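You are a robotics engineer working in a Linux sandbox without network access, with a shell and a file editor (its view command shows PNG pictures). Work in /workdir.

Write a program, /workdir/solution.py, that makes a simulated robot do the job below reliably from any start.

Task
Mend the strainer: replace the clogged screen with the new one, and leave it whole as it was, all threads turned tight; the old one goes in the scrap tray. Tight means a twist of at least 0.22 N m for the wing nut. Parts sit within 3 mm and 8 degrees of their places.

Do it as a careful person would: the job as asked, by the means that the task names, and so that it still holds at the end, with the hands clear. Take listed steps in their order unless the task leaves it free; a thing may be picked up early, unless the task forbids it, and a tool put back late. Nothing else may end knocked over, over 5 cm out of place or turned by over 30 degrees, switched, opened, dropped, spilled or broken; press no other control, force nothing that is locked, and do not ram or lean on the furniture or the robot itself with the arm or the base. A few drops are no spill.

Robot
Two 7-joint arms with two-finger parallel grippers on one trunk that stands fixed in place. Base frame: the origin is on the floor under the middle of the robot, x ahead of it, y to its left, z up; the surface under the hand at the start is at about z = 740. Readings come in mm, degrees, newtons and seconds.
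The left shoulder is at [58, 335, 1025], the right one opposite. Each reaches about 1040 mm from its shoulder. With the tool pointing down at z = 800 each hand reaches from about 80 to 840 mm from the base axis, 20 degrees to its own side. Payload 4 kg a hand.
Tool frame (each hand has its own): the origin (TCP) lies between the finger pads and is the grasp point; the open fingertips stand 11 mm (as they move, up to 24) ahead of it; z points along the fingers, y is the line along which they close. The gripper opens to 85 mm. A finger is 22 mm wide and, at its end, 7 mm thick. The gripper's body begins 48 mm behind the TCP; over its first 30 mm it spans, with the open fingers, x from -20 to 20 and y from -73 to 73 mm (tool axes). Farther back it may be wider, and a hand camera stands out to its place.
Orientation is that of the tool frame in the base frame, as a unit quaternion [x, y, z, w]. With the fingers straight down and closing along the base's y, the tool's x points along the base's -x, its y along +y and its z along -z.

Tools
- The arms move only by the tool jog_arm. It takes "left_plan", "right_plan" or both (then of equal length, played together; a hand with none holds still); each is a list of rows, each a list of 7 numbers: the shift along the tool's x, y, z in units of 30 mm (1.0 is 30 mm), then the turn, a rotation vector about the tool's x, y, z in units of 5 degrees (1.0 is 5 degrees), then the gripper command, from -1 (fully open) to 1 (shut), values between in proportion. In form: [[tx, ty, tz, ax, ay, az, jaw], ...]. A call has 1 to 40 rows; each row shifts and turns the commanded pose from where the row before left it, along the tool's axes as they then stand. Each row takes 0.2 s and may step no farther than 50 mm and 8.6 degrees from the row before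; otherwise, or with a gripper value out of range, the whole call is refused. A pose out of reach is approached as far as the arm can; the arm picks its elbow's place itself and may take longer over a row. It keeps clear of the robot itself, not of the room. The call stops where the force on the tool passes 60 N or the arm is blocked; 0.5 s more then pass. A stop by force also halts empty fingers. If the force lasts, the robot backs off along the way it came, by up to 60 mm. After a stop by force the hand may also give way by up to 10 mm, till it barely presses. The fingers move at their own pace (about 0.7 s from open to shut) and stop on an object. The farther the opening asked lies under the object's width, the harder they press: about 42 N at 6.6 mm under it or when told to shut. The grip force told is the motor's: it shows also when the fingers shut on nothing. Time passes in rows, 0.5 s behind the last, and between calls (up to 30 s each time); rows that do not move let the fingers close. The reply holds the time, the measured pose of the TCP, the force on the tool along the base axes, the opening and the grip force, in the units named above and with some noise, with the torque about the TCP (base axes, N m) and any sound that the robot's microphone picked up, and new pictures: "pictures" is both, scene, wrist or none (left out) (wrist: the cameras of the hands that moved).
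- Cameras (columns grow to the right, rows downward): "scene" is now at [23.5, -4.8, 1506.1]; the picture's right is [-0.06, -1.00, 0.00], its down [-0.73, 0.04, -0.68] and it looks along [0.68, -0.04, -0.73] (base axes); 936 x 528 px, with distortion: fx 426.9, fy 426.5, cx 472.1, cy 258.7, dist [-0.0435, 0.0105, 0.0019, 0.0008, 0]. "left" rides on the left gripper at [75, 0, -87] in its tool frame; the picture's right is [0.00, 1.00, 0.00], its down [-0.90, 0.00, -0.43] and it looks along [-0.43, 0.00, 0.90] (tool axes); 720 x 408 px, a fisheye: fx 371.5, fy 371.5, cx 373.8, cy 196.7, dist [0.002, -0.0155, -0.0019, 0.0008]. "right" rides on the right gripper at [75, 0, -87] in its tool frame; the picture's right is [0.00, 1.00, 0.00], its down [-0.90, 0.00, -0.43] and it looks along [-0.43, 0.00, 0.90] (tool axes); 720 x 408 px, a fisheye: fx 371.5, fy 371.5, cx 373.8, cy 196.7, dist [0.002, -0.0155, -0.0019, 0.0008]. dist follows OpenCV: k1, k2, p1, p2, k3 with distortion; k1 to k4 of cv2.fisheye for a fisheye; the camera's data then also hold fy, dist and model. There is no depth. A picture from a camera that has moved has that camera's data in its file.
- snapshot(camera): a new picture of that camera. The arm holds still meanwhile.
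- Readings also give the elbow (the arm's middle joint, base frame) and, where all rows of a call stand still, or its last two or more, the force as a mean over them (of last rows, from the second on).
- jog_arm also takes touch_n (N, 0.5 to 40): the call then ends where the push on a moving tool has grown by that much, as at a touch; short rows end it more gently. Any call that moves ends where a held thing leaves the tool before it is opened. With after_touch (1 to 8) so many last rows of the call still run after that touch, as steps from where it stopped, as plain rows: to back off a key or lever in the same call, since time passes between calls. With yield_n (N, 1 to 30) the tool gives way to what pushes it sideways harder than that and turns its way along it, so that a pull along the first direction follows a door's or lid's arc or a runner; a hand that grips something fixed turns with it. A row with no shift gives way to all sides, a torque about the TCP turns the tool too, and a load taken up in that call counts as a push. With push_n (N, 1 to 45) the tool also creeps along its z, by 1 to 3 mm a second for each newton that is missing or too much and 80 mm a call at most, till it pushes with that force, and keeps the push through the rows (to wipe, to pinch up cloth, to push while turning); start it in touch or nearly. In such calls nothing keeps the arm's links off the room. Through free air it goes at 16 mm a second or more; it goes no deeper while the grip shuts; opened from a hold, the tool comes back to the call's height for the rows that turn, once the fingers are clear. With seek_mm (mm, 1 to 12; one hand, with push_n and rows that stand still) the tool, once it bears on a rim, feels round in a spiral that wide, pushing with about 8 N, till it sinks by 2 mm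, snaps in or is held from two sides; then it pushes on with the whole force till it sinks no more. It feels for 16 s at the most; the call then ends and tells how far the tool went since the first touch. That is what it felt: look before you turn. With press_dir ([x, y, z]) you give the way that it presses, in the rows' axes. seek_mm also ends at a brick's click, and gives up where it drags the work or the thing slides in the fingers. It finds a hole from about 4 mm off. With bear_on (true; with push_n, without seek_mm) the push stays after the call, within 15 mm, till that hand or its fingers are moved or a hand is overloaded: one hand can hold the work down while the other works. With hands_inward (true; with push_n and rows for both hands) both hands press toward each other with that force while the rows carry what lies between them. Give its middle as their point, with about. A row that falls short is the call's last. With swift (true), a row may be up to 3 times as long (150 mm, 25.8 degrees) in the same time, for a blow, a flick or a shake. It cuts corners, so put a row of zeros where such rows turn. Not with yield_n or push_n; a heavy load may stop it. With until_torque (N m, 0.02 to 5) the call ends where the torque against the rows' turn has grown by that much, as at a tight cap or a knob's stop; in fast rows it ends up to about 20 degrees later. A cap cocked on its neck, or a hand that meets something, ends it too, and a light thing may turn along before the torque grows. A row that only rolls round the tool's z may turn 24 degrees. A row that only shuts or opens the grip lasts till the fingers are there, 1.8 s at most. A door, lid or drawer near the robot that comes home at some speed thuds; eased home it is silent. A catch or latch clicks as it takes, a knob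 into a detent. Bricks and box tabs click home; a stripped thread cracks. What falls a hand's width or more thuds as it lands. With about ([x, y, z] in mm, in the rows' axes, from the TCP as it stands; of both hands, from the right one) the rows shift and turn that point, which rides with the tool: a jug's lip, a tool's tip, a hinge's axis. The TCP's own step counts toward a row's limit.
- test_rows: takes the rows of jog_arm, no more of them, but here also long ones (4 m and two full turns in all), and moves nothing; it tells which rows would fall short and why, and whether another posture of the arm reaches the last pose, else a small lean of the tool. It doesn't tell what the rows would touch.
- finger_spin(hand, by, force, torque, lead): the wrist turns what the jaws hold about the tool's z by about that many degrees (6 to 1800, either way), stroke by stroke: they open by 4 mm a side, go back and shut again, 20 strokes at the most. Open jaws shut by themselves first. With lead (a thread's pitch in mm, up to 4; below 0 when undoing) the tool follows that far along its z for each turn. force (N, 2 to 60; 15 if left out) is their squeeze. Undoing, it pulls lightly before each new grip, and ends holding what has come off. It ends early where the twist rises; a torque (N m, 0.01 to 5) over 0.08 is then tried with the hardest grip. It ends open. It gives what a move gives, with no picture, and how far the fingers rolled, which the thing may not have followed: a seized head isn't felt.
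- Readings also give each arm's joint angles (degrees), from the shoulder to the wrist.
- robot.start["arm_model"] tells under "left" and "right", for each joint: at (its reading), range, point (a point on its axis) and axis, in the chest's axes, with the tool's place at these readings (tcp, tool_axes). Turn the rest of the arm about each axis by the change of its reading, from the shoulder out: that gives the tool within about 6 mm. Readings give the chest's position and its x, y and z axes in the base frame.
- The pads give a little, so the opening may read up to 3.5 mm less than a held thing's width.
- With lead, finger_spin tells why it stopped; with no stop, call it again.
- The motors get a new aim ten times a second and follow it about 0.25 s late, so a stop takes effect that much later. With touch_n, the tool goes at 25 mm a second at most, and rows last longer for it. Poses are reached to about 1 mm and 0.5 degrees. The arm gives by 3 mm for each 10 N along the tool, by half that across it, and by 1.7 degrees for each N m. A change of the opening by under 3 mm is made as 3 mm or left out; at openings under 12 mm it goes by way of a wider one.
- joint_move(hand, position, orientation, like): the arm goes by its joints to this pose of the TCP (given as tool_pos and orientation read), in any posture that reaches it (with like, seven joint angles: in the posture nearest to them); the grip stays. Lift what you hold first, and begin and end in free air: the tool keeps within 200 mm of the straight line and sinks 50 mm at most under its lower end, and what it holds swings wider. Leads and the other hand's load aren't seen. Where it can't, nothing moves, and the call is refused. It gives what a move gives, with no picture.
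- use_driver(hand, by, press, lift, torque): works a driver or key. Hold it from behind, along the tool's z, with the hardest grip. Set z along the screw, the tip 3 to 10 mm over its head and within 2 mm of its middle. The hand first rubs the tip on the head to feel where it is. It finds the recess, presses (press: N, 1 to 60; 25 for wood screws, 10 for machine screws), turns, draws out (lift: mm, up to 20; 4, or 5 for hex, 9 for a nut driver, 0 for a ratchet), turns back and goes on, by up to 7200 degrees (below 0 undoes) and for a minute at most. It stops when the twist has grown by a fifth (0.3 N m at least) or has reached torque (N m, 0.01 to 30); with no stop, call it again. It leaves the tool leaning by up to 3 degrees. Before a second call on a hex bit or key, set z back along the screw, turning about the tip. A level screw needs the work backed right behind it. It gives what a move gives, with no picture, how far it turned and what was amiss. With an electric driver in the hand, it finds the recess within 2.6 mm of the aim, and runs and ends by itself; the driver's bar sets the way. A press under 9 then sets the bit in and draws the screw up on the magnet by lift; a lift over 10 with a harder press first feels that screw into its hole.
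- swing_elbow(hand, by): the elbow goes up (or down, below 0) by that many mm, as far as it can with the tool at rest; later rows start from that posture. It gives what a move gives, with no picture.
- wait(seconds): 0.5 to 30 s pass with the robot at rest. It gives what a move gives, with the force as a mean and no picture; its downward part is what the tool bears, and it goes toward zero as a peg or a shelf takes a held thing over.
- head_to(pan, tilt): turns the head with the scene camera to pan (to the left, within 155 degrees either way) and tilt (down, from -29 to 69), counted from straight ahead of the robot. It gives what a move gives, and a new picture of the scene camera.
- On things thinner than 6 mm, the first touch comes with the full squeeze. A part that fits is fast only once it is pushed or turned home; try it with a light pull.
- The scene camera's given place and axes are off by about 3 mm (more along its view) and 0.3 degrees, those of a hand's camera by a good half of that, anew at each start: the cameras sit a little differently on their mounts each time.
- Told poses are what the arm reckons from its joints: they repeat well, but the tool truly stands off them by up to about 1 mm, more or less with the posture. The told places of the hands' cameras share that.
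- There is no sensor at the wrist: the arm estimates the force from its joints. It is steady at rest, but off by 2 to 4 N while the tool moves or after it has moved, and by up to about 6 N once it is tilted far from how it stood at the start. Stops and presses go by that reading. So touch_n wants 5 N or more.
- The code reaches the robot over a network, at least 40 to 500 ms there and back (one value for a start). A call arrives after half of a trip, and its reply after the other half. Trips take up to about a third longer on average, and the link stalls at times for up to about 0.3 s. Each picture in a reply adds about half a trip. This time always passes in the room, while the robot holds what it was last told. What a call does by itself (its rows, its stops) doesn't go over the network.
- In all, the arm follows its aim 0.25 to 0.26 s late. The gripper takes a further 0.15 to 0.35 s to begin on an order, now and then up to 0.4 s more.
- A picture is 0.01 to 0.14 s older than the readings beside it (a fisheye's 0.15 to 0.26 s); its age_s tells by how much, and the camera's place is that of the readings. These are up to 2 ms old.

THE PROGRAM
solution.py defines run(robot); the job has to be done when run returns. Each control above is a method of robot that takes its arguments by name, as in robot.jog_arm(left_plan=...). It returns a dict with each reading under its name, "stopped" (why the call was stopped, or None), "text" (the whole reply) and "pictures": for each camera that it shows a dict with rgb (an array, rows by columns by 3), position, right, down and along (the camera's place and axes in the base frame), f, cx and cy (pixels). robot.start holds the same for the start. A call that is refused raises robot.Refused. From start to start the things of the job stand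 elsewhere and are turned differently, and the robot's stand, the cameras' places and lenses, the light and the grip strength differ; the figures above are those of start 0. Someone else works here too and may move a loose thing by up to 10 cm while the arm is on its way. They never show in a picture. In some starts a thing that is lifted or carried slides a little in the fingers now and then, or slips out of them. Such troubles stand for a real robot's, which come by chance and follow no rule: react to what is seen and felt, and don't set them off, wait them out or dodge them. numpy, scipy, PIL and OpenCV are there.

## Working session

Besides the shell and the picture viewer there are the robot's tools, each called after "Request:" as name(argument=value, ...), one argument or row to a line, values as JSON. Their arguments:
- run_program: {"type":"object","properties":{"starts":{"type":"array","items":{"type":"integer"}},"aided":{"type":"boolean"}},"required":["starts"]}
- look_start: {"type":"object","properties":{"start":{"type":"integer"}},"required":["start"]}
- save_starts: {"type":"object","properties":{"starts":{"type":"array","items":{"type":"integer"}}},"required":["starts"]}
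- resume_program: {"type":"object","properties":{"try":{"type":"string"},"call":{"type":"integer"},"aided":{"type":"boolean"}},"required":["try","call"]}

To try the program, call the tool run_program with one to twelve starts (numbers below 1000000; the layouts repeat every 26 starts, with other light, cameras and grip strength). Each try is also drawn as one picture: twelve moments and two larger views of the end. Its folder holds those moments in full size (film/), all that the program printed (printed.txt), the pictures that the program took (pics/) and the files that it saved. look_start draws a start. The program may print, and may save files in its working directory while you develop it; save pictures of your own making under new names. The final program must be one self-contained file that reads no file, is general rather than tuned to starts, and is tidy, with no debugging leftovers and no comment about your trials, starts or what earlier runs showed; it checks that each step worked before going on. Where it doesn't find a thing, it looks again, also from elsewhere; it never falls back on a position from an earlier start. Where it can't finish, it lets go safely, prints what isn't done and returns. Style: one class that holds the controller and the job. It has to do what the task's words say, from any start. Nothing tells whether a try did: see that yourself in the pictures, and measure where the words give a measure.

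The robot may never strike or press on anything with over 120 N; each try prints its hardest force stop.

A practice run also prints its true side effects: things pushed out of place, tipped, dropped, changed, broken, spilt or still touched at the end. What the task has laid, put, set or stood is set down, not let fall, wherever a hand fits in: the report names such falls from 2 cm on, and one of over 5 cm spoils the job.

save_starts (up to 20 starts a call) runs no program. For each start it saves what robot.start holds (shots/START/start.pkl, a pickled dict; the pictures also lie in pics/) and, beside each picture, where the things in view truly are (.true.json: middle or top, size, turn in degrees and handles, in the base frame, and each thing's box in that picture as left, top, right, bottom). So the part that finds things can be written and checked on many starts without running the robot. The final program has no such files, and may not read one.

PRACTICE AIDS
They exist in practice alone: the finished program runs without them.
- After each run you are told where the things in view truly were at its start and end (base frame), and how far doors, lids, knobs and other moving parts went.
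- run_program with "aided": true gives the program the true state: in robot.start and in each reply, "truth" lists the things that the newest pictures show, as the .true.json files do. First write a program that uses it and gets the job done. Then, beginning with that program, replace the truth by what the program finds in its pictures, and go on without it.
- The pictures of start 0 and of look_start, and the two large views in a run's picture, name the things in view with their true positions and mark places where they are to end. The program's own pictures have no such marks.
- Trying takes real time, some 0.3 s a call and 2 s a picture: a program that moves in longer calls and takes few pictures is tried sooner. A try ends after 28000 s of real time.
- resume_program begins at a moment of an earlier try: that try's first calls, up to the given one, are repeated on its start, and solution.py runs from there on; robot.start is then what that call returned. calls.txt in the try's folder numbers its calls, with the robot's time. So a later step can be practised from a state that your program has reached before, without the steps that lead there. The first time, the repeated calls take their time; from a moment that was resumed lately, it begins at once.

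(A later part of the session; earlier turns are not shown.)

```bash
cd /workdir; for d in runs/015_*; do echo $d; python3 - $d <<'EOF'
import sys,re
out=[]
for l in open(sys.argv[1]+'/log.txt').read().split('\n')[1:]:
    m=re.match(r'(\w+) ([\d.]+) (\[.*?\]) tilt (\d+) yaw (\S+) rel \[(.*?)\] w (\S+) (\S+)',l)
    if m:
        t,_,c,ti,ya,rel,w,g=m.groups(); rel=','.join(str(int(float(v))) for v in rel.split())
        c=','.join(str(int(v)) for v in eval(c))
        out.append(f'\n  over {c}' if t=='over' else f'put {c} t{ti}' if t=='put' else f'{t[0]}:{rel}'+(f' t{ti}' if ti!='0' else '')+(f' w{w}' if float(w)<37 else ''))
    elif l: out.append('<<'+l.strip()[:170]+'>>')
print(' | '.join(out))
EOF
done
```

```text
runs/015_start1

  over 502,216,783 | h:0,0,-36 | u:0,0,-37 | h:0,0,-37 t1 | c:0,0,-37 t1 | put 430,300,783 t0 | 
  over 430,300,783 | h:0,0,-36 | u:0,-1,-36 | h:0,0,-37 | c:0,0,-36 | put 430,-50,783 t0 | 
  over 430,-50,783 | h:0,-1,-36 | u:0,-1,-36 | h:0,-1,-36 | c:0,0,-37 | put 430,300,783 t0 | 
  over 430,300,783 | h:0,0,-37 t1 | u:0,0,-37 t1 | h:0,0,-38 t1 | c:0,0,-38 t1 | put 429,-51,783 t0 | 
  over 429,-51,783 | h:0,0,-36 | u:0,0,-36 | h:0,1,-36 | c:0,0,-36 | put 431,301,783 t0 | 
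  over 431,301,783 | h:0,-1,-36 | u:0,-1,-36 | h:0,-1,-36 | c:0,-1,-36 | put 430,-51,783 t0
runs/015_start13

  over 606,296,783 | h:0,0,-37 | u:0,0,-37 | h:0,0,-37 | c:0,0,-36 | put 430,300,783 t0 | 
  over 430,300,783 | h:0,0,-37 | u:0,-1,-37 | h:1,0,-37 | c:0,1,-37 | put 430,-50,783 t0 | 
  over 430,-50,783 | h:0,0,-36 | u:0,-1,-38 | h:0,-1,-36 | c:0,-1,-38 | put 429,300,783 t0 | 
  over 429,300,783 | h:0,0,-36 | u:0,-1,-36 | h:0,-1,-36 | c:0,0,-36 | put 431,-51,783 t0 | 
  over 431,-51,783 | h:0,0,-36 | u:0,-1,-37 | h:0,0,-38 | c:0,0,-38 | put 430,299,783 t0 | 
  over 430,299,783 | h:0,0,-36 | u:0,0,-37 | h:0,0,-37 | c:0,0,-37 | put 430,-51,783 t0
runs/015_start15

  over 533,192,783 | h:1,1,-37 | u:0,0,-38 | h:0,1,-38 | c:0,1,-38 | put 431,300,783 t0 | 
  over 431,300,783 | h:0,0,-37 t1 | u:0,1,-37 t1 | h:0,0,-37 t1 | c:0,1,-37 t1 | put 430,-50,783 t0 | 
  over 430,-50,783 | h:0,0,-36 | u:0,0,-37 | h:0,-1,-36 | c:0,-1,-36 | put 430,300,783 t0 | 
  over 430,300,783 | h:0,0,-36 t1 | u:-1,0,-37 t1 | h:0,-1,-37 t1 | c:0,-1,-36 t1 | put 429,-50,783 t0 | 
  over 429,-50,783 | h:0,-1,-36 | u:0,-1,-36 | h:0,-1,-37 | c:0,0,-36 | put 430,300,783 t0 | 
  over 430,300,783 | h:1,0,-35 | u:0,0,-35 | h:0,0,-36 | c:0,0,-35 | put 430,-50,783 t0
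runs/015_start16

  over 462,90,783 | h:0,-1,-36 | u:0,-1,-38 | h:0,-1,-37 | c:0,-2,-37 | put 430,299,783 t0 | 
  over 430,299,783 | h:0,0,-36 | u:0,1,-37 | h:0,1,-37 | c:1,1,-37 | put 430,-49,783 t0 | 
  over 430,-49,783 | h:0,0,-36 | u:0,0,-37 | h:0,-1,-37 | c:0,-1,-36 | put 432,300,783 t0 | 
  over 432,300,783 | h:0,1,-37 | u:0,0,-37 | h:0,1,-36 | c:1,1,-38 | put 432,-49,783 t0 | 
  over 432,-49,783 | h:0,0,-35 | u:0,0,-36 | h:0,-1,-34 | c:0,-1,-36 | put 428,300,783 t0 | 
  over 428,300,783 | h:-1,0,-36 | u:-4,-9,-63 t15 | <<153.2 ['stopped in row 3 (left hand): the held thing left the tool; the commanded pose is now the measured one'] [428.3, 300.0, 918.8]>> | h:-10,-16,-136 w0.0 | put 418,284,783 t0
runs/015_start17

  over 505,130,783 | h:0,-1,-36 | u:0,-1,-36 | h:0,0,-36 | c:0,-1,-37 | put 430,300,783 t0 | 
  over 430,300,783 | h:0,0,-36 | u:0,-1,-37 | h:0,0,-37 | c:0,-1,-37 | put 432,-51,783 t0 | 
  over 432,-51,783 | h:0,0,-36 | u:0,-1,-37 | h:0,0,-36 | c:0,0,-37 | put 429,300,783 t0 | 
  over 429,300,783 | h:0,0,-36 | u:0,-1,-37 | h:0,-1,-37 | c:0,-1,-37 | put 430,-49,783 t0 | 
  over 430,-49,783 | h:0,0,-36 | u:1,-1,-37 | h:0,0,-36 | c:0,0,-37 | put 430,299,783 t0 | 
  over 430,299,783 | h:0,0,-36 | u:1,0,-37 | h:1,-1,-36 | c:-1,0,-37 | put 431,-51,783 t0
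runs/015_start2

  over 509,27,783 | h:0,0,-37 t1 | u:0,0,-37 t1 | h:0,0,-37 | c:0,0,-37 | put 430,300,783 t0 | 
  over 430,300,783 | h:0,0,-36 | u:0,0,-37 | h:1,0,-37 | c:0,0,-37 | put 429,-50,783 t0 | 
  over 429,-50,783 | h:0,0,-36 | u:0,0,-36 | h:0,-1,-36 | c:0,0,-36 | put 431,299,783 t0 | 
  over 431,299,783 | h:0,0,-36 | u:0,0,-37 | h:0,0,-37 | c:0,0,-36 | put 428,-50,783 t0 | 
  over 428,-50,783 | h:0,0,-37 | u:0,0,-37 | h:0,0,-37 | c:0,1,-37 | put 428,300,783 t0 | 
  over 428,300,783 | h:0,0,-36 | u:0,0,-37 | h:0,0,-36 | c:0,0,-41 | put 429,-51,783 t0
runs/015_start4

  over 529,127,783 | h:0,0,-37 | u:0,-2,-37 | h:0,-1,-38 | c:0,0,-37 | put 429,299,783 t0 | 
  over 429,299,783 | h:0,1,-37 | u:0,1,-38 | h:0,1,-37 | c:0,1,-37 | put 431,-49,783 t0 | 
  over 431,-49,783 | h:0,0,-36 | u:0,0,-37 | h:0,0,-41 | c:0,-1,-40 | put 431,300,783 t0 | 
  over 431,300,783 | h:0,0,-36 | u:0,0,-36 | h:0,0,-36 | c:-1,1,-36 | put 433,-50,783 t0 | 
  over 433,-50,783 | h:0,-1,-36 | u:0,0,-37 t1 | h:0,-1,-37 t1 | c:1,-1,-36 | put 429,300,783 t0 | 
  over 429,300,783 | h:0,0,-36 | u:0,0,-36 | h:0,0,-36 | c:0,0,-36 | put 431,-50,783 t0
runs/015_start7

  over 677,262,783 | h:1,0,-36 | u:1,0,-36 | h:1,0,-37 | c:0,0,-37 | put 431,300,783 t0 | 
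  over 431,300,783 | h:1,0,-35 | u:1,0,-36 | h:1,0,-35 | c:0,0,-35 | put 430,-50,783 t0 | 
  over 430,-50,783 | h:1,0,-36 | u:0,0,-36 | h:1,0,-36 t1 | c:1,0,-36 t1 | put 431,301,783 t0 | 
  over 431,301,783 | h:1,0,-36 t1 | u:2,0,-36 t1 | h:1,0,-36 t1 | c:0,0,-36 t1 | put 431,-51,783 t0 | 
  over 431,-51,783 | h:1,0,-36 | u:0,1,-36 | h:0,1,-37 | c:1,1,-37 | put 431,301,783 t0 | 
  over 431,301,783 | h:2,0,-36 | u:1,0,-37 | h:1,1,-37 | c:1,0,-36 | put 431,-50,783 t0
```

```bash
cd /workdir; ls; ls dev runs; cat dev/base.py; cat dev/mont.py
```

```text
dev
pics
runs
shots
solution.py
start0
dev:
base.py
e1.py
e2.py
e3.py
e4.py
e5.py
e6.py
e7.py
e8.py
e9.py
mont.py

runs:
002_start1
004_start0
005_start2
006_start2
007_start2
008_start2
009_start2
010_start2
011_start2
012_start2
013_start5
014_start1
014_start13
014_start15
014_start16
014_start17
014_start19
014_start2
014_start21
014_start25
014_start28
014_start4
014_start7
015_start1
015_start13
015_start15
015_start16
015_start17
015_start2
015_start4
015_start7
import numpy as np, cv2, pickle
from scipy.spatial.transform import Rotation as Rot
np.set_printoptions(precision=2, suppress=True, linewidth=200)
DOWN = np.array([[-1.,0,0],[0,1,0],[0,0,-1]])
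def ori(yaw=0., lean=(0,0)):
    # lean: horizontal direction in which the fingers point, its length in degrees
    return (Rot.from_rotvec([lean[1],-lean[0],0],degrees=True)*Rot.from_euler('z',yaw,degrees=True)).as_matrix()@DOWN
def angles(R,near):
    z=R[:,2]; n=np.hypot(z[0],z[1]); lean=z[:2]/max(n,1e-9)*np.degrees(np.arctan2(n,-z[2]))
    M=ori(0,lean).T@R
    yaw=-np.degrees(np.arctan2(M[1,0],M[0,0]))
    return near+(yaw-near+180)%360-180, lean
def jaw_of(w): return float(np.clip(1-2*w/85.,-1,1))
class B:
    def __init__(s, robot):
        s.r=robot; s.last=robot.start; s.jaw={h:jaw_of(robot.start[h+'_grip_width']) if robot.start[h+'_gripper_force']<5 else 1.0 for h in('left','right')}; s.n=0
        s.cmd={}
        for h,sg in(('left',1),('right',-1)):
            s.sync(h,sg*(150-s.last[h+'_joint angles'][6]))
    def sync(s,h,near=None):
        p,R=s.pose(h); y,l=angles(R,s.cmd[h][3] if near is None else near)
        s.cmd[h]=np.array([*p,y,*l])
    def pose(s,h):
        return np.array(s.last[h+'_tool_pos'],float), Rot.from_quat(s.last[h+'_orientation']).as_matrix()
    def take(s,r,h=None,tag=''):
        if 'left_tool_pos' in r or 'right_tool_pos' in r: s.last={**s.last,**r}
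        if h:
            p,R=s.pose(h); y,l=angles(R,s.cmd[h][3])
            print(f"[{tag}] t={r.get('time')} {h[0]} p={p} y={y:.1f} l={l.round(1)} F={s.last[h+'_wrist_force']} T={s.last[h+'_wrist_torque']} w={s.last[h+'_grip_width']} gf={s.last[h+'_gripper_force']} J={[int(v) for v in s.last[h+'_joint angles']]} {(r['stopped'] or '')[:90]}")
            ex=[l for l in r['text'].split('\n') if not l.startswith(('left_','right_','time','chest','head pan','stopped')) and 'joints allow' not in l]
            if ex: print('    ',ex)
        return r
    def rows(s,h,g,step=40.,turn=8.):
        a=s.cmd[h]; d=g-a
        if np.abs(d[[0,1,2,4,5]]).max()<1e-6: turn=22.5
        n=int(max(1,np.ceil(np.linalg.norm(d[:3])/step),np.ceil((abs(d[3])+np.linalg.norm(d[4:]))/turn)))
        out=[]
        for i in range(n):
            u=a+d*i/n; v=a+d*(i+1)/n; R=ori(u[3],u[4:]); Q=ori(v[3],v[4:])
            out.append([round(float(x),6) for x in [*(R.T@(v-u)[:3]/30),*(Rot.from_matrix(R.T@Q).as_rotvec(degrees=True)/5),s.jaw[h]]])
        s.cmd[h]=g
        return out
    def go(s,h,p=None,yaw=None,lean=None,w=None,step=40.,turn=8.,tag='go',still=0,**k):
        g=s.cmd[h].copy()
        if p is not None: g[:3]=p
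        if yaw is not None: g[3]=yaw
        if lean is not None: g[4:]=lean
        if w is not None: s.jaw[h]=jaw_of(w)
        rows=s.rows(h,g,step,turn)+[[0,0,0,0,0,0,s.jaw[h]]]*still
        while rows:
            r=s.take(s.r.jog_arm(**{h+'_plan':rows[:40]},**k),h,tag); rows=rows[40:]
            if r['stopped'] or 'out of reach' in r['text'] or 'push_n' in k: s.sync(h); break
        return r
    def fine(s,h,p,yaw=None,lean=None,**k):
        s.go(h,p,yaw,lean,**k); g=s.cmd[h].copy(); s.sync(h)
        return s.go(h,g[:3],g[3],g[4:],tag='fine')
    def by(s,h,d,**k):
        return s.go(h,s.cmd[h][:3]+np.array(d,float),**k)
    def grip(s,h,w,n=1,**k):
        s.jaw[h]=jaw_of(w)
        return s.take(s.r.jog_arm(**{h+'_plan':[[0,0,0,0,0,0,s.jaw[h]]]*n},**k),h,'grip')
    def snap(s,c,name=None):
        r=s.r.snapshot(camera=c); s.take(r)
        if name is not None: truth(r,name)
        return r['pictures'][c]
    def cam_at(s,h,target,dist,yaw,lean=(0,0),**k):
        Q=ori(yaw,lean); al=Q@np.array([-0.43,0,0.903])
        c=np.array(target,float)-al*dist
        return s.go(h,c-Q@np.array([75,0,-87.]),yaw,lean,**k)
def truth(r,name=''):
    for t in r.get('truth',[]):
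        if name in t['name']: print('      T',t['name'],t.get('centre'),t.get('size'),'yaw',t.get('yaw'),'tilt',t.get('tilt'),t.get('foot_top_z'))
import sys, cv2, numpy as np
# usage: mont.py out cols scale [r] [crop=x0,y0,x1,y1] files...
out=sys.argv[1]; cols=int(sys.argv[2]); sc=float(sys.argv[3]); a=sys.argv[4:]
rot=False; crop=None; gam=1
while a and (a[0]=='r' or a[0].startswith(('crop=','g='))):
    if a[0]=='r': rot=True
    elif a[0].startswith('g='): gam=float(a[0][2:])
    else: crop=[int(v) for v in a[0][5:].split(',')]
    a=a[1:]
ims=[]
for f in a:
    im=cv2.imread(f)
    if crop: im=im[crop[1]:crop[3],crop[0]:crop[2]]
    if rot: im=im[::-1,::-1]
    if gam!=1: im=(255*(im/255.)**gam).astype(np.uint8)
    im=cv2.resize(im,None,fx=sc,fy=sc,interpolation=cv2.INTER_CUBIC if sc>1 else cv2.INTER_AREA)
    cv2.putText(im,'/'.join(f.split('/')[-3::2])[-28:],(4,14),0,0.45,(0,255,0),1)
    ims.append(im)
h=max(i.shape[0] for i in ims); w=max(i.shape[1] for i in ims)
W=np.zeros((h*((len(ims)+cols-1)//cols),w*cols,3),np.uint8)
for k,i in enumerate(ims): W[(k//cols)*h:(k//cols)*h+i.shape[0],(k%cols)*w:(k%cols)*w+i.shape[1]]=i
cv2.imwrite(out,W)
```

```bash
cd /workdir; cat dev/e9.py; ls shots/0 shots/0/pics; cat shots/0/pics/*scene.true.json; cat shots/0/pics/*left.json
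```

```text
def run(robot):
    import sys; sys.stdout=open('log.txt','w',buffering=1)
    b=B(robot); h='left'; quiet=b.take
    def tk(r,h=None,tag=''):
        quiet(r)
        ex=[l for l in r['text'].split('\n') if not l.startswith(('left_','right_','time','chest','head pan')) and 'joints allow' not in l and 'changed by as much' not in l]
        if ex and h: print('    ',r['time'],ex, r[h+'_tool_pos'])
        return r
    b.take=tk
    def where(tag,c='scene'):
        r=b.r.snapshot(camera=c); b.take(r)
        t=[t for t in r['truth'] if t['name']=='new screen']
        if not t: print(tag,'unseen'); return None
        t=t[0]; print(tag,b.last['time'],t['centre'],'tilt',t['tilt'],'yaw',t['yaw'],'rel',(np.array(t['centre'])-b.pose(h)[0]).round(0),'w',b.last[h+'_grip_width'],b.last[h+'_gripper_force'])
        return t
    t=[t for t in robot.start['truth'] if t['name']=='new screen'][0]; print(t)
    b.go('right',[330,-420,1080])
    b.go(h,[400,330,1000],90)
    spots=[(430,300),(430,-50)]
    for i in range(6):
        c=np.array(t['centre'])
        b.go(h,[*b.cmd[h][:2],960]); b.go(h,[c[0],c[1],960],w=65)
        t=where('over',h)
        if t is None or t['tilt']>10: break
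        c=np.array(t['centre'])
        b.fine(h,[c[0],c[1],900]); b.snap(h); b.fine(h,[c[0],c[1],820]); b.grip(h,0); where('held',h)
        b.by(h,[0,0,30],step=8); where('up',h)
        if b.last[h+'_grip_width']>30:
            b.by(h,[0,0,100]); where('high',h)
        if b.last[h+'_grip_width']>30:
            b.go(h,[*spots[i%2],950]); where('carried',h)
        if b.last[h+'_grip_width']>30:
            b.go(h,[*spots[i%2],840]); b.by(h,[0,0,-40],step=4,touch_n=5)
        b.grip(h,65); b.by(h,[0,0,60]); t=where('put',h) or where('put')
        if t is None: break
shots/0:
pics
start.pkl

shots/0/pics:
000_left.json
000_left.png
000_left.true.json
000_right.json
000_right.png
000_right.true.json
000_scene.json
000_scene.png
000_scene.true.json
{"time_s": 0.0, "things": [{"name": "new screen", "centre": [575.0, 32.0, 783.0], "size": [39.0, 39.0, 87.0], "yaw": 59.0, "tilt": 0, "foot_top_z": [740.0, 827.0], "box": [430, 285, 451, 322]}, {"name": "strainer housing", "centre": [680.0, 40.0, 847.0], "size": [146.0, 54.0, 110.0], "yaw": -90.0, "tilt": 0, "foot_top_z": [792.0, 902.0], "box": [397, 221, 468, 272]}, {"name": "wing nut", "centre": [680.0, 102.0, 914.0], "size": [44.0, 19.0, 24.0], "yaw": -90.0, "tilt": 0, "foot_top_z": [902.0, 926.0], "box": [391, 220, 413, 233]}, {"name": "wing nut", "centre": [680.0, -22.0, 914.0], "size": [44.0, 19.0, 24.0], "yaw": -90.0, "tilt": 0, "foot_top_z": [902.0, 926.0], "box": [451, 217, 473, 229]}, {"name": "scrap tray", "top": [730.0, -220.0, 744.0], "size": [144.0, 104.0], "yaw": -90.0}]}{"position": [333.7, 212.2, 1247.5], "right": [-0.0017, 1.0, -0.0001], "down": [0.9029, 0.0015, 0.43], "along": [0.43, 0.0007, -0.9029], "f": 371.5, "cx": 373.8, "cy": 196.7, "fy": 371.5, "dist": [0.002, -0.0155, -0.0019, 0.0008], "model": "fisheye",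 "age_s": 0.225}
```

View /workdir/start0/pics/000_scene.png

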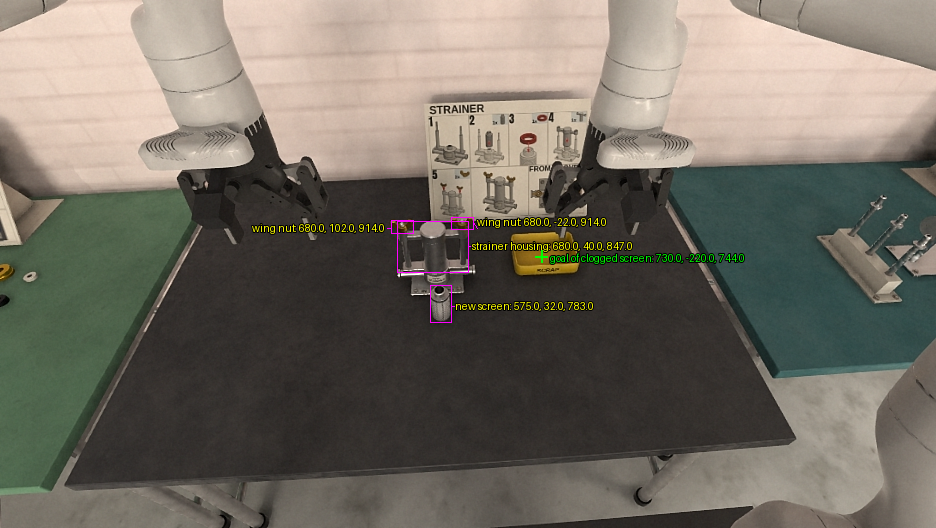

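```bash
cd /workdir; python3 - <<'E'
import pickle,json,glob,numpy as np
for s in range(26):
    st=pickle.load(open(f'shots/{s}/start.pkl','rb'))
    T={}
    for f in glob.glob(f'shots/{s}/pics/*.true.json'):
        for t in json.load(open(f))['things']:
            k=t['name']
            if k=='wing nut': k+=str(t['centre'][1])
            T[k]=t
    out=[]
    for k,t in T.items():
        if k.startswith('wing'): continue
        out.append(f"{k[:8]} {t.get('centre',t.get('top'))[:2]} {t['yaw'] if 'tray' in k else ''}")
    p=st['pictures']['scene']
    print(s,out,'nuts',[t['yaw'] for k,t in T.items() if k.startswith('wing')],np.round(p['position']),st['head pan, tilt'] if 'head pan, tilt' in st else '',round(p['f']), st['chest position'])
print(st.keys()); print(st['arm_model']); print(st['text'])
E
```

```text
0 ['new scre [575.0, 32.0] ', 'strainer [680.0, 40.0] ', 'scrap tr [730.0, -220.0] -90.0'] nuts [-90.0, -90.0] [  24.   -5. 1506.] [-3.5, 47.0] 427 [-0.1, 0.2, 1024.8]
1 ['new scre [502.0, 216.0] ', 'strainer [630.0, -10.0] ', 'scrap tr [684.0, -151.0] -163.0'] nuts [-90.0, -90.0] [  21.    6. 1503.] [4.2, 49.5] 466 [0.2, -0.1, 1024.9]
2 ['new scre [509.0, 27.0] ', 'strainer [630.0, -10.0] ', 'scrap tr [680.0, -270.0] -90.0'] nuts [-90.0, -90.0] [  21.   -4. 1502.] [-2.9, 49.9] 422 [-0.1, 0.0, 1024.9]
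3 ['new scre [755.0, 168.0] ', 'strainer [680.0, 40.0] ', 'scrap tr [641.0, -110.0] -39.0'] nuts [-90.0, -90.0] [  23.   -2. 1506.] [-1.5, 47.4] 450 [0.1, -0.1, 1025.0]
4 ['new scre [529.0, 127.0] ', 'strainer [630.0, -10.0] ', 'scrap tr [680.0, -270.0] -90.0'] nuts [-90.0, -90.0] [  17.  -15. 1499.] [-11.8, 52.3] 464 [0.0, 0.1, 1024.8]
5 ['new scre [684.0, 169.0] ', 'strainer [630.0, 40.0] ', 'scrap tr [680.0, -220.0] -90.0'] nuts [-90.0, -90.0] [  22.    3. 1504.] [2.3, 48.4] 393 [-0.1, 0.2, 1024.9]
6 ['new scre [782.0, 306.0] ', 'strainer [680.0, 90.0] ', 'scrap tr [730.0, -170.0] -90.0'] nuts [-90.0, -90.0] [2.500e+01 1.000e+00 1.509e+03] [0.9, 45.0] 407 [0.1, 0.0, 1024.8]
7 ['new scre [677.0, 262.0] ', 'strainer [630.0, 90.0] ', 'scrap tr [680.0, -170.0] -90.0'] nuts [-90.0, -90.0] [  24.    3. 1507.] [2.2, 46.1] 388 [0.0, 0.0, 1025.0]
8 ['new scre [647.0, 239.0] ', 'strainer [630.0, -10.0] ', 'scrap tr [680.0, -270.0] -90.0'] nuts [-90.0, -90.0] [  23.    4. 1505.] [2.8, 47.5] 406 [0.0, 0.0, 1024.7]
9 ['new scre [681.0, 245.0] ', 'strainer [630.0, 90.0] ', 'scrap tr [630.0, -56.0] -5.0'] nuts [-90.0, -90.0] [  14.   26. 1499.] [20.3, 52.0] 401 [-0.0, -0.0, 1024.7]
10 ['new scre [783.0, 138.0] ', 'strainer [630.0, -10.0] ', 'scrap tr [680.0, -270.0] -90.0'] nuts [-90.0, -90.0] [  22.  -16. 1505.] [-11.8, 47.6] 414 [0.1, -0.1, 1024.6]
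11 ['new scre [525.0, -148.0] ', 'strainer [630.0, -60.0] ', 'scrap tr [680.0, -320.0] -90.0'] nuts [-90.0, -90.0] [  20.   -9. 1502.] [-6.8, 50.3] 409 [-0.1, -0.1, 1024.8]
12 ['new scre [481.0, 13.0] ', 'strainer [630.0, -10.0] ', 'scrap tr [680.0, -270.0] -90.0'] nuts [-90.0, -90.0] [   2.  -32. 1489.] [-28.5, 60.2] 377 [0.1, -0.1, 1024.7]
13 ['new scre [606.0, 296.0] ', 'strainer [680.0, 40.0] ', 'scrap tr [730.0, -220.0] -90.0'] nuts [-90.0, -90.0] [  23.   -4. 1506.] [-2.7, 47.4] 392 [-0.1, -0.0, 1024.9]
14 ['new scre [624.0, 170.0] ', 'strainer [630.0, 40.0] ', 'scrap tr [680.0, -220.0] -90.0'] nuts [-90.0, -90.0] [  21.  -10. 1503.] [-7.0, 49.2] 355 [-0.1, 0.1, 1024.8]
15 ['new scre [533.0, 192.0] ', 'strainer [630.0, 90.0] ', 'scrap tr [680.0, -170.0] -90.0'] nuts [-90.0, -90.0] [  22.    2. 1503.] [1.4, 49.0] 346 [0.1, 0.1, 1024.8]
16 ['new scre [462.0, 90.0] ', 'strainer [630.0, -10.0] ', 'scrap tr [680.0, -270.0] -90.0'] nuts [-90.0, -90.0] [  10.    6. 1489.] [4.9, 60.2] 385 [-0.0, 0.1, 1024.7]
17 ['new scre [505.0, 130.0] ', 'strainer [630.0, 40.0] ', 'scrap tr [680.0, -220.0] -90.0'] nuts [-90.0, -90.0] [  19.  -10. 1500.] [-7.9, 51.4] 406 [0.1, 0.0, 1024.7]
18 ['new scre [600.0, -6.0] ', 'strainer [680.0, -60.0] ', 'scrap tr [730.0, -320.0] -90.0'] nuts [-90.0, -90.0] [  22.  -17. 1506.] [-12.4, 46.8] 370 [0.1, 0.1, 1024.8]
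19 ['new scre [610.0, 316.0] ', 'strainer [630.0, 90.0] ', 'scrap tr [680.0, -170.0] -90.0'] nuts [-90.0, -90.0] [  22.   14. 1505.] [10.1, 47.6] 347 [-0.1, -0.0, 1024.8]
20 ['new scre [520.0, 83.0] ', 'strainer [630.0, 90.0] ', 'scrap tr [598.0, -56.0] -35.0'] nuts [-90.0, -90.0] [  22.    6. 1503.] [4.1, 48.9] 378 [-0.1, 0.1, 1024.8]
21 ['new scre [589.0, 233.0] ', 'strainer [680.0, 90.0] ', 'scrap tr [694.0, -70.0] -20.0'] nuts [-90.0, -90.0] [ 2.200e+01 -1.000e+00  1.503e+03] [-1.0, 49.4] 351 [0.0, 0.0, 1024.6]
22 ['new scre [741.0, 102.0] ', 'strainer [630.0, -10.0] ', 'scrap tr [680.0, -270.0] -90.0'] nuts [-90.0, -90.0] [  23.  -12. 1506.] [-8.3, 47.0] 355 [0.1, -0.1, 1024.7]
23 ['new scre [763.0, 140.0] ', 'strainer [680.0, 240.0] ', 'scrap tr [730.0, -20.0] -90.0'] nuts [-90.0, -90.0] [  22.   20. 1507.] [14.2, 46.1] 341 [-0.0, -0.1, 1024.8]
24 ['new scre [642.0, 323.0] ', 'strainer [680.0, 140.0] ', 'scrap tr [730.0, -120.0] -90.0'] nuts [-90.0, -90.0] [  24.   14. 1508.] [9.9, 45.5] 411 [-0.1, -0.0, 1024.9]
25 ['new scre [518.0, 64.0] ', 'strainer [630.0, -10.0] ', 'scrap tr [680.0, -270.0] -90.0'] nuts [-90.0, -90.0] [  21.   -5. 1502.] [-3.5, 50.0] 445 [-0.0, 0.2, 1024.9]
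dict_keys(['stopped', 'text', 'time', 'left_tool_pos', 'left_orientation', 'left_wrist_force', 'left_wrist_torque', 'left_grip_width', 'left_gripper_force', 'left_joint angles', 'left_elbow', 'right_tool_pos', 'right_orientation', 'right_wrist_force', 'right_wrist_torque', 'right_grip_width', 'right_gripper_force', 'right_joint angles', 'right_elbow', 'chest position', 'chest axes', 'head pan, tilt', 'pictures', 'arm_model'])
{'left': {'at': [27.06, 6.25, -8.53, 79.82, 0.95, 93.93, 144.59], 'range': [[-175.0, 175.0], [-126.0, 126.0], [-175.0, 175.0], [2.0, 145.0], [-175.0, 175.0], [-117.0, 117.0], [-175.0, 175.0]], 'point': [[60.0, 330.0, -128.4], [62.4, 334.8, 0.0], [85.7, 330.1, 209.1], [102.4, 314.4, 418.4], [268.1, 188.6, 433.0], [354.0, 127.2, 440.4], [354.1, 126.9, 272.9]], 'axis': [[0.0, 0.0, -1.0], [0.4549, 0.8906, 0.0], [0.0969, -0.0495, 0.9941], [0.5811, 0.8137, -0.0161], [0.8125, -0.5788, 0.0697], [0.5802, 0.8145, 0.0004], [0.0012, -0.0004, -1.0]], 'slides': [False, False, False, False, False, False, False], 'tcp': [354.3, 126.9, 130.9], 'tool_axes': [[-1.0, 0.001, -0.0012], [0.001, 1.0, -0.0004], [0.0012, -0.0004, -1.0]]}, 'right': {'at': [30.85, 1.42, 0.65, 79.66, -0.02, 98.86, 149.81], 'range': [[-175.0, 175.0], [-126.0, 126.0], [-175.0, 175.0], [2.0, 145.0], [-175.0, 175.0], [-117.0, 117.0], [-175.0, 175.0]], 'point': [[60.0, -330.0, -128.4], [62.8, -334.6, 0.0], [70.5, -337.4, 210.3], [71.8, -329.2, 420.6], [246.5, -220.1, 452.9], [336.9, -167.4, 469.3], [336.9, -167.1, 301.9]], 'axis': [[0.0, 0.0, 1.0], [-0.5128, 0.8585, 0.0], [-0.0213, -0.0127, -0.9997], [-0.503, 0.8643, -0.0003], [-0.8538, -0.4969, -0.155], [-0.503, 0.8643, 0.0], [-0.0008, -0.0005, 1.0]], 'slides': [False, False, False, False, False, False, False], 'tcp': [337.1, -167.0, 159.8], 'tool_axes':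 [[-1.0, -0.0001, -0.0008], [-0.0001, 1.0, 0.0005], [0.0008, 0.0005, -1.0]]}}
time: 0.0
left_tool_pos: [354.3, 127.0, 1155.7]
left_orientation: [0.001, 1.0, 0.0, 0.001]
left_wrist_force: [0.1, 0.0, -0.2]
left_wrist_torque: [-0.01, -0.01, -0.01]
left_grip_width: 85.2
left_gripper_force: 0.1
left_joint angles: [27.1, 6.2, -8.5, 79.8, 0.9, 93.9, 144.6]
left_elbow: [102.1, 313.9, 1443.0]
right_tool_pos: [336.8, -167.2, 1184.8]
right_orientation: [0.0, 1.0, 0.0, 0.0]
right_wrist_force: [-0.1, 0.0, -0.2]
right_wrist_torque: [-0.01, -0.09, -0.04]
right_grip_width: 85.2
right_gripper_force: 0.0
right_joint angles: [30.8, 1.4, 0.7, 79.7, 0.0, 98.9, 149.8]
right_elbow: [72.0, -329.0, 1444.9]
chest position: [-0.0, 0.2, 1024.9]
chest axes: [[1.0, -0.0002, 0.0], [0.0002, 1.0, 0.0], [0.0, 0.0, 1.0]]
head pan, tilt: [-3.5, 50.0]
```

```bash
cd /workdir; for d in 004_start0 005_start2 007_start2 008_start2 009_start2 010_start2 011_start2 012_start2 013_start5; do echo $d: $(ls runs/$d/pics/*.png | xargs -n1 basename | tr '\n' ' '); done; ls runs/010_start2
```

```text
004_start0: 000_left.png 000_right.png 000_scene.png 003_right.png 006_right.png 008_right.png 011_scene.png 013_left.png 015_left.png 018_left.png 020_left.png
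005_start2: 000_left.png 000_right.png 000_scene.png 029_left.png 031_left.png 034_left.png 037_left.png
007_start2: 000_left.png 000_right.png 000_scene.png 011_left.png 021_left.png 031_left.png 041_left.png 051_left.png
008_start2: 052_left.png 062_left.png 072_left.png 082_left.png 092_left.png 102_left.png 111_left.png 121_left.png 130_left.png 132_left.png 134_left.png 136_left.png 139_left.png
009_start2: 141_left.png 148_left.png 232_right.png 238_right.png 242_left.png 244_left.png 246_left.png 248_left.png 250_left.png 252_scene.png 254_right.png
010_start2: 256_right.png 264_left.png 268_right.png 271_right.png 273_right.png 275_right.png 277_right.png 281_right.png 286_right.png 290_right.png 293_right.png 296_right.png 298_right.png 307_right.png 309_right.png
011_start2: 308_right.png 315_right.png 318_right.png 321_right.png 324_right.png 327_right.png 330_right.png 332_right.png 336_right.png 344_right.png 346_right.png 349_right.png 353_left.png 358_left.png 361_left.png 363_left.png 365_left.png 368_left.png
012_start2: 362_left.png 365_left.png 367_left.png 370_left.png 375_left.png 380_left.png 382_left.png 385_left.png 393_left.png 400_left.png
013_start5: 000_left.png 000_right.png 000_scene.png 010_left.png 014_left.png 017_left.png 021_left.png 025_left.png 028_left.png 032_left.png 037_left.png 041_left.png 046_left.png 051_left.png 056_left.png 061_left.png 066_left.png 071_left.png 076_left.png 080_left.png 085_left.png 090_left.png 095_left.png
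calls.txt
film
film.png
pics
printed.txt
solution.py
```

```bash
cd /workdir; mkdir -p v; python3 dev/mont.py v/a.png 2 1 r runs/004_start0/pics/{013,015,018,020}_left.png runs/005_start2/pics/{029,034}_left.png;  python3 dev/mont.py v/b.png 2 1 r runs/009_start2/pics/{148_left,242_left,246_left,250_left}.png runs/010_start2/pics/{268_right,275_right}.png
```

```text
(no output)
```

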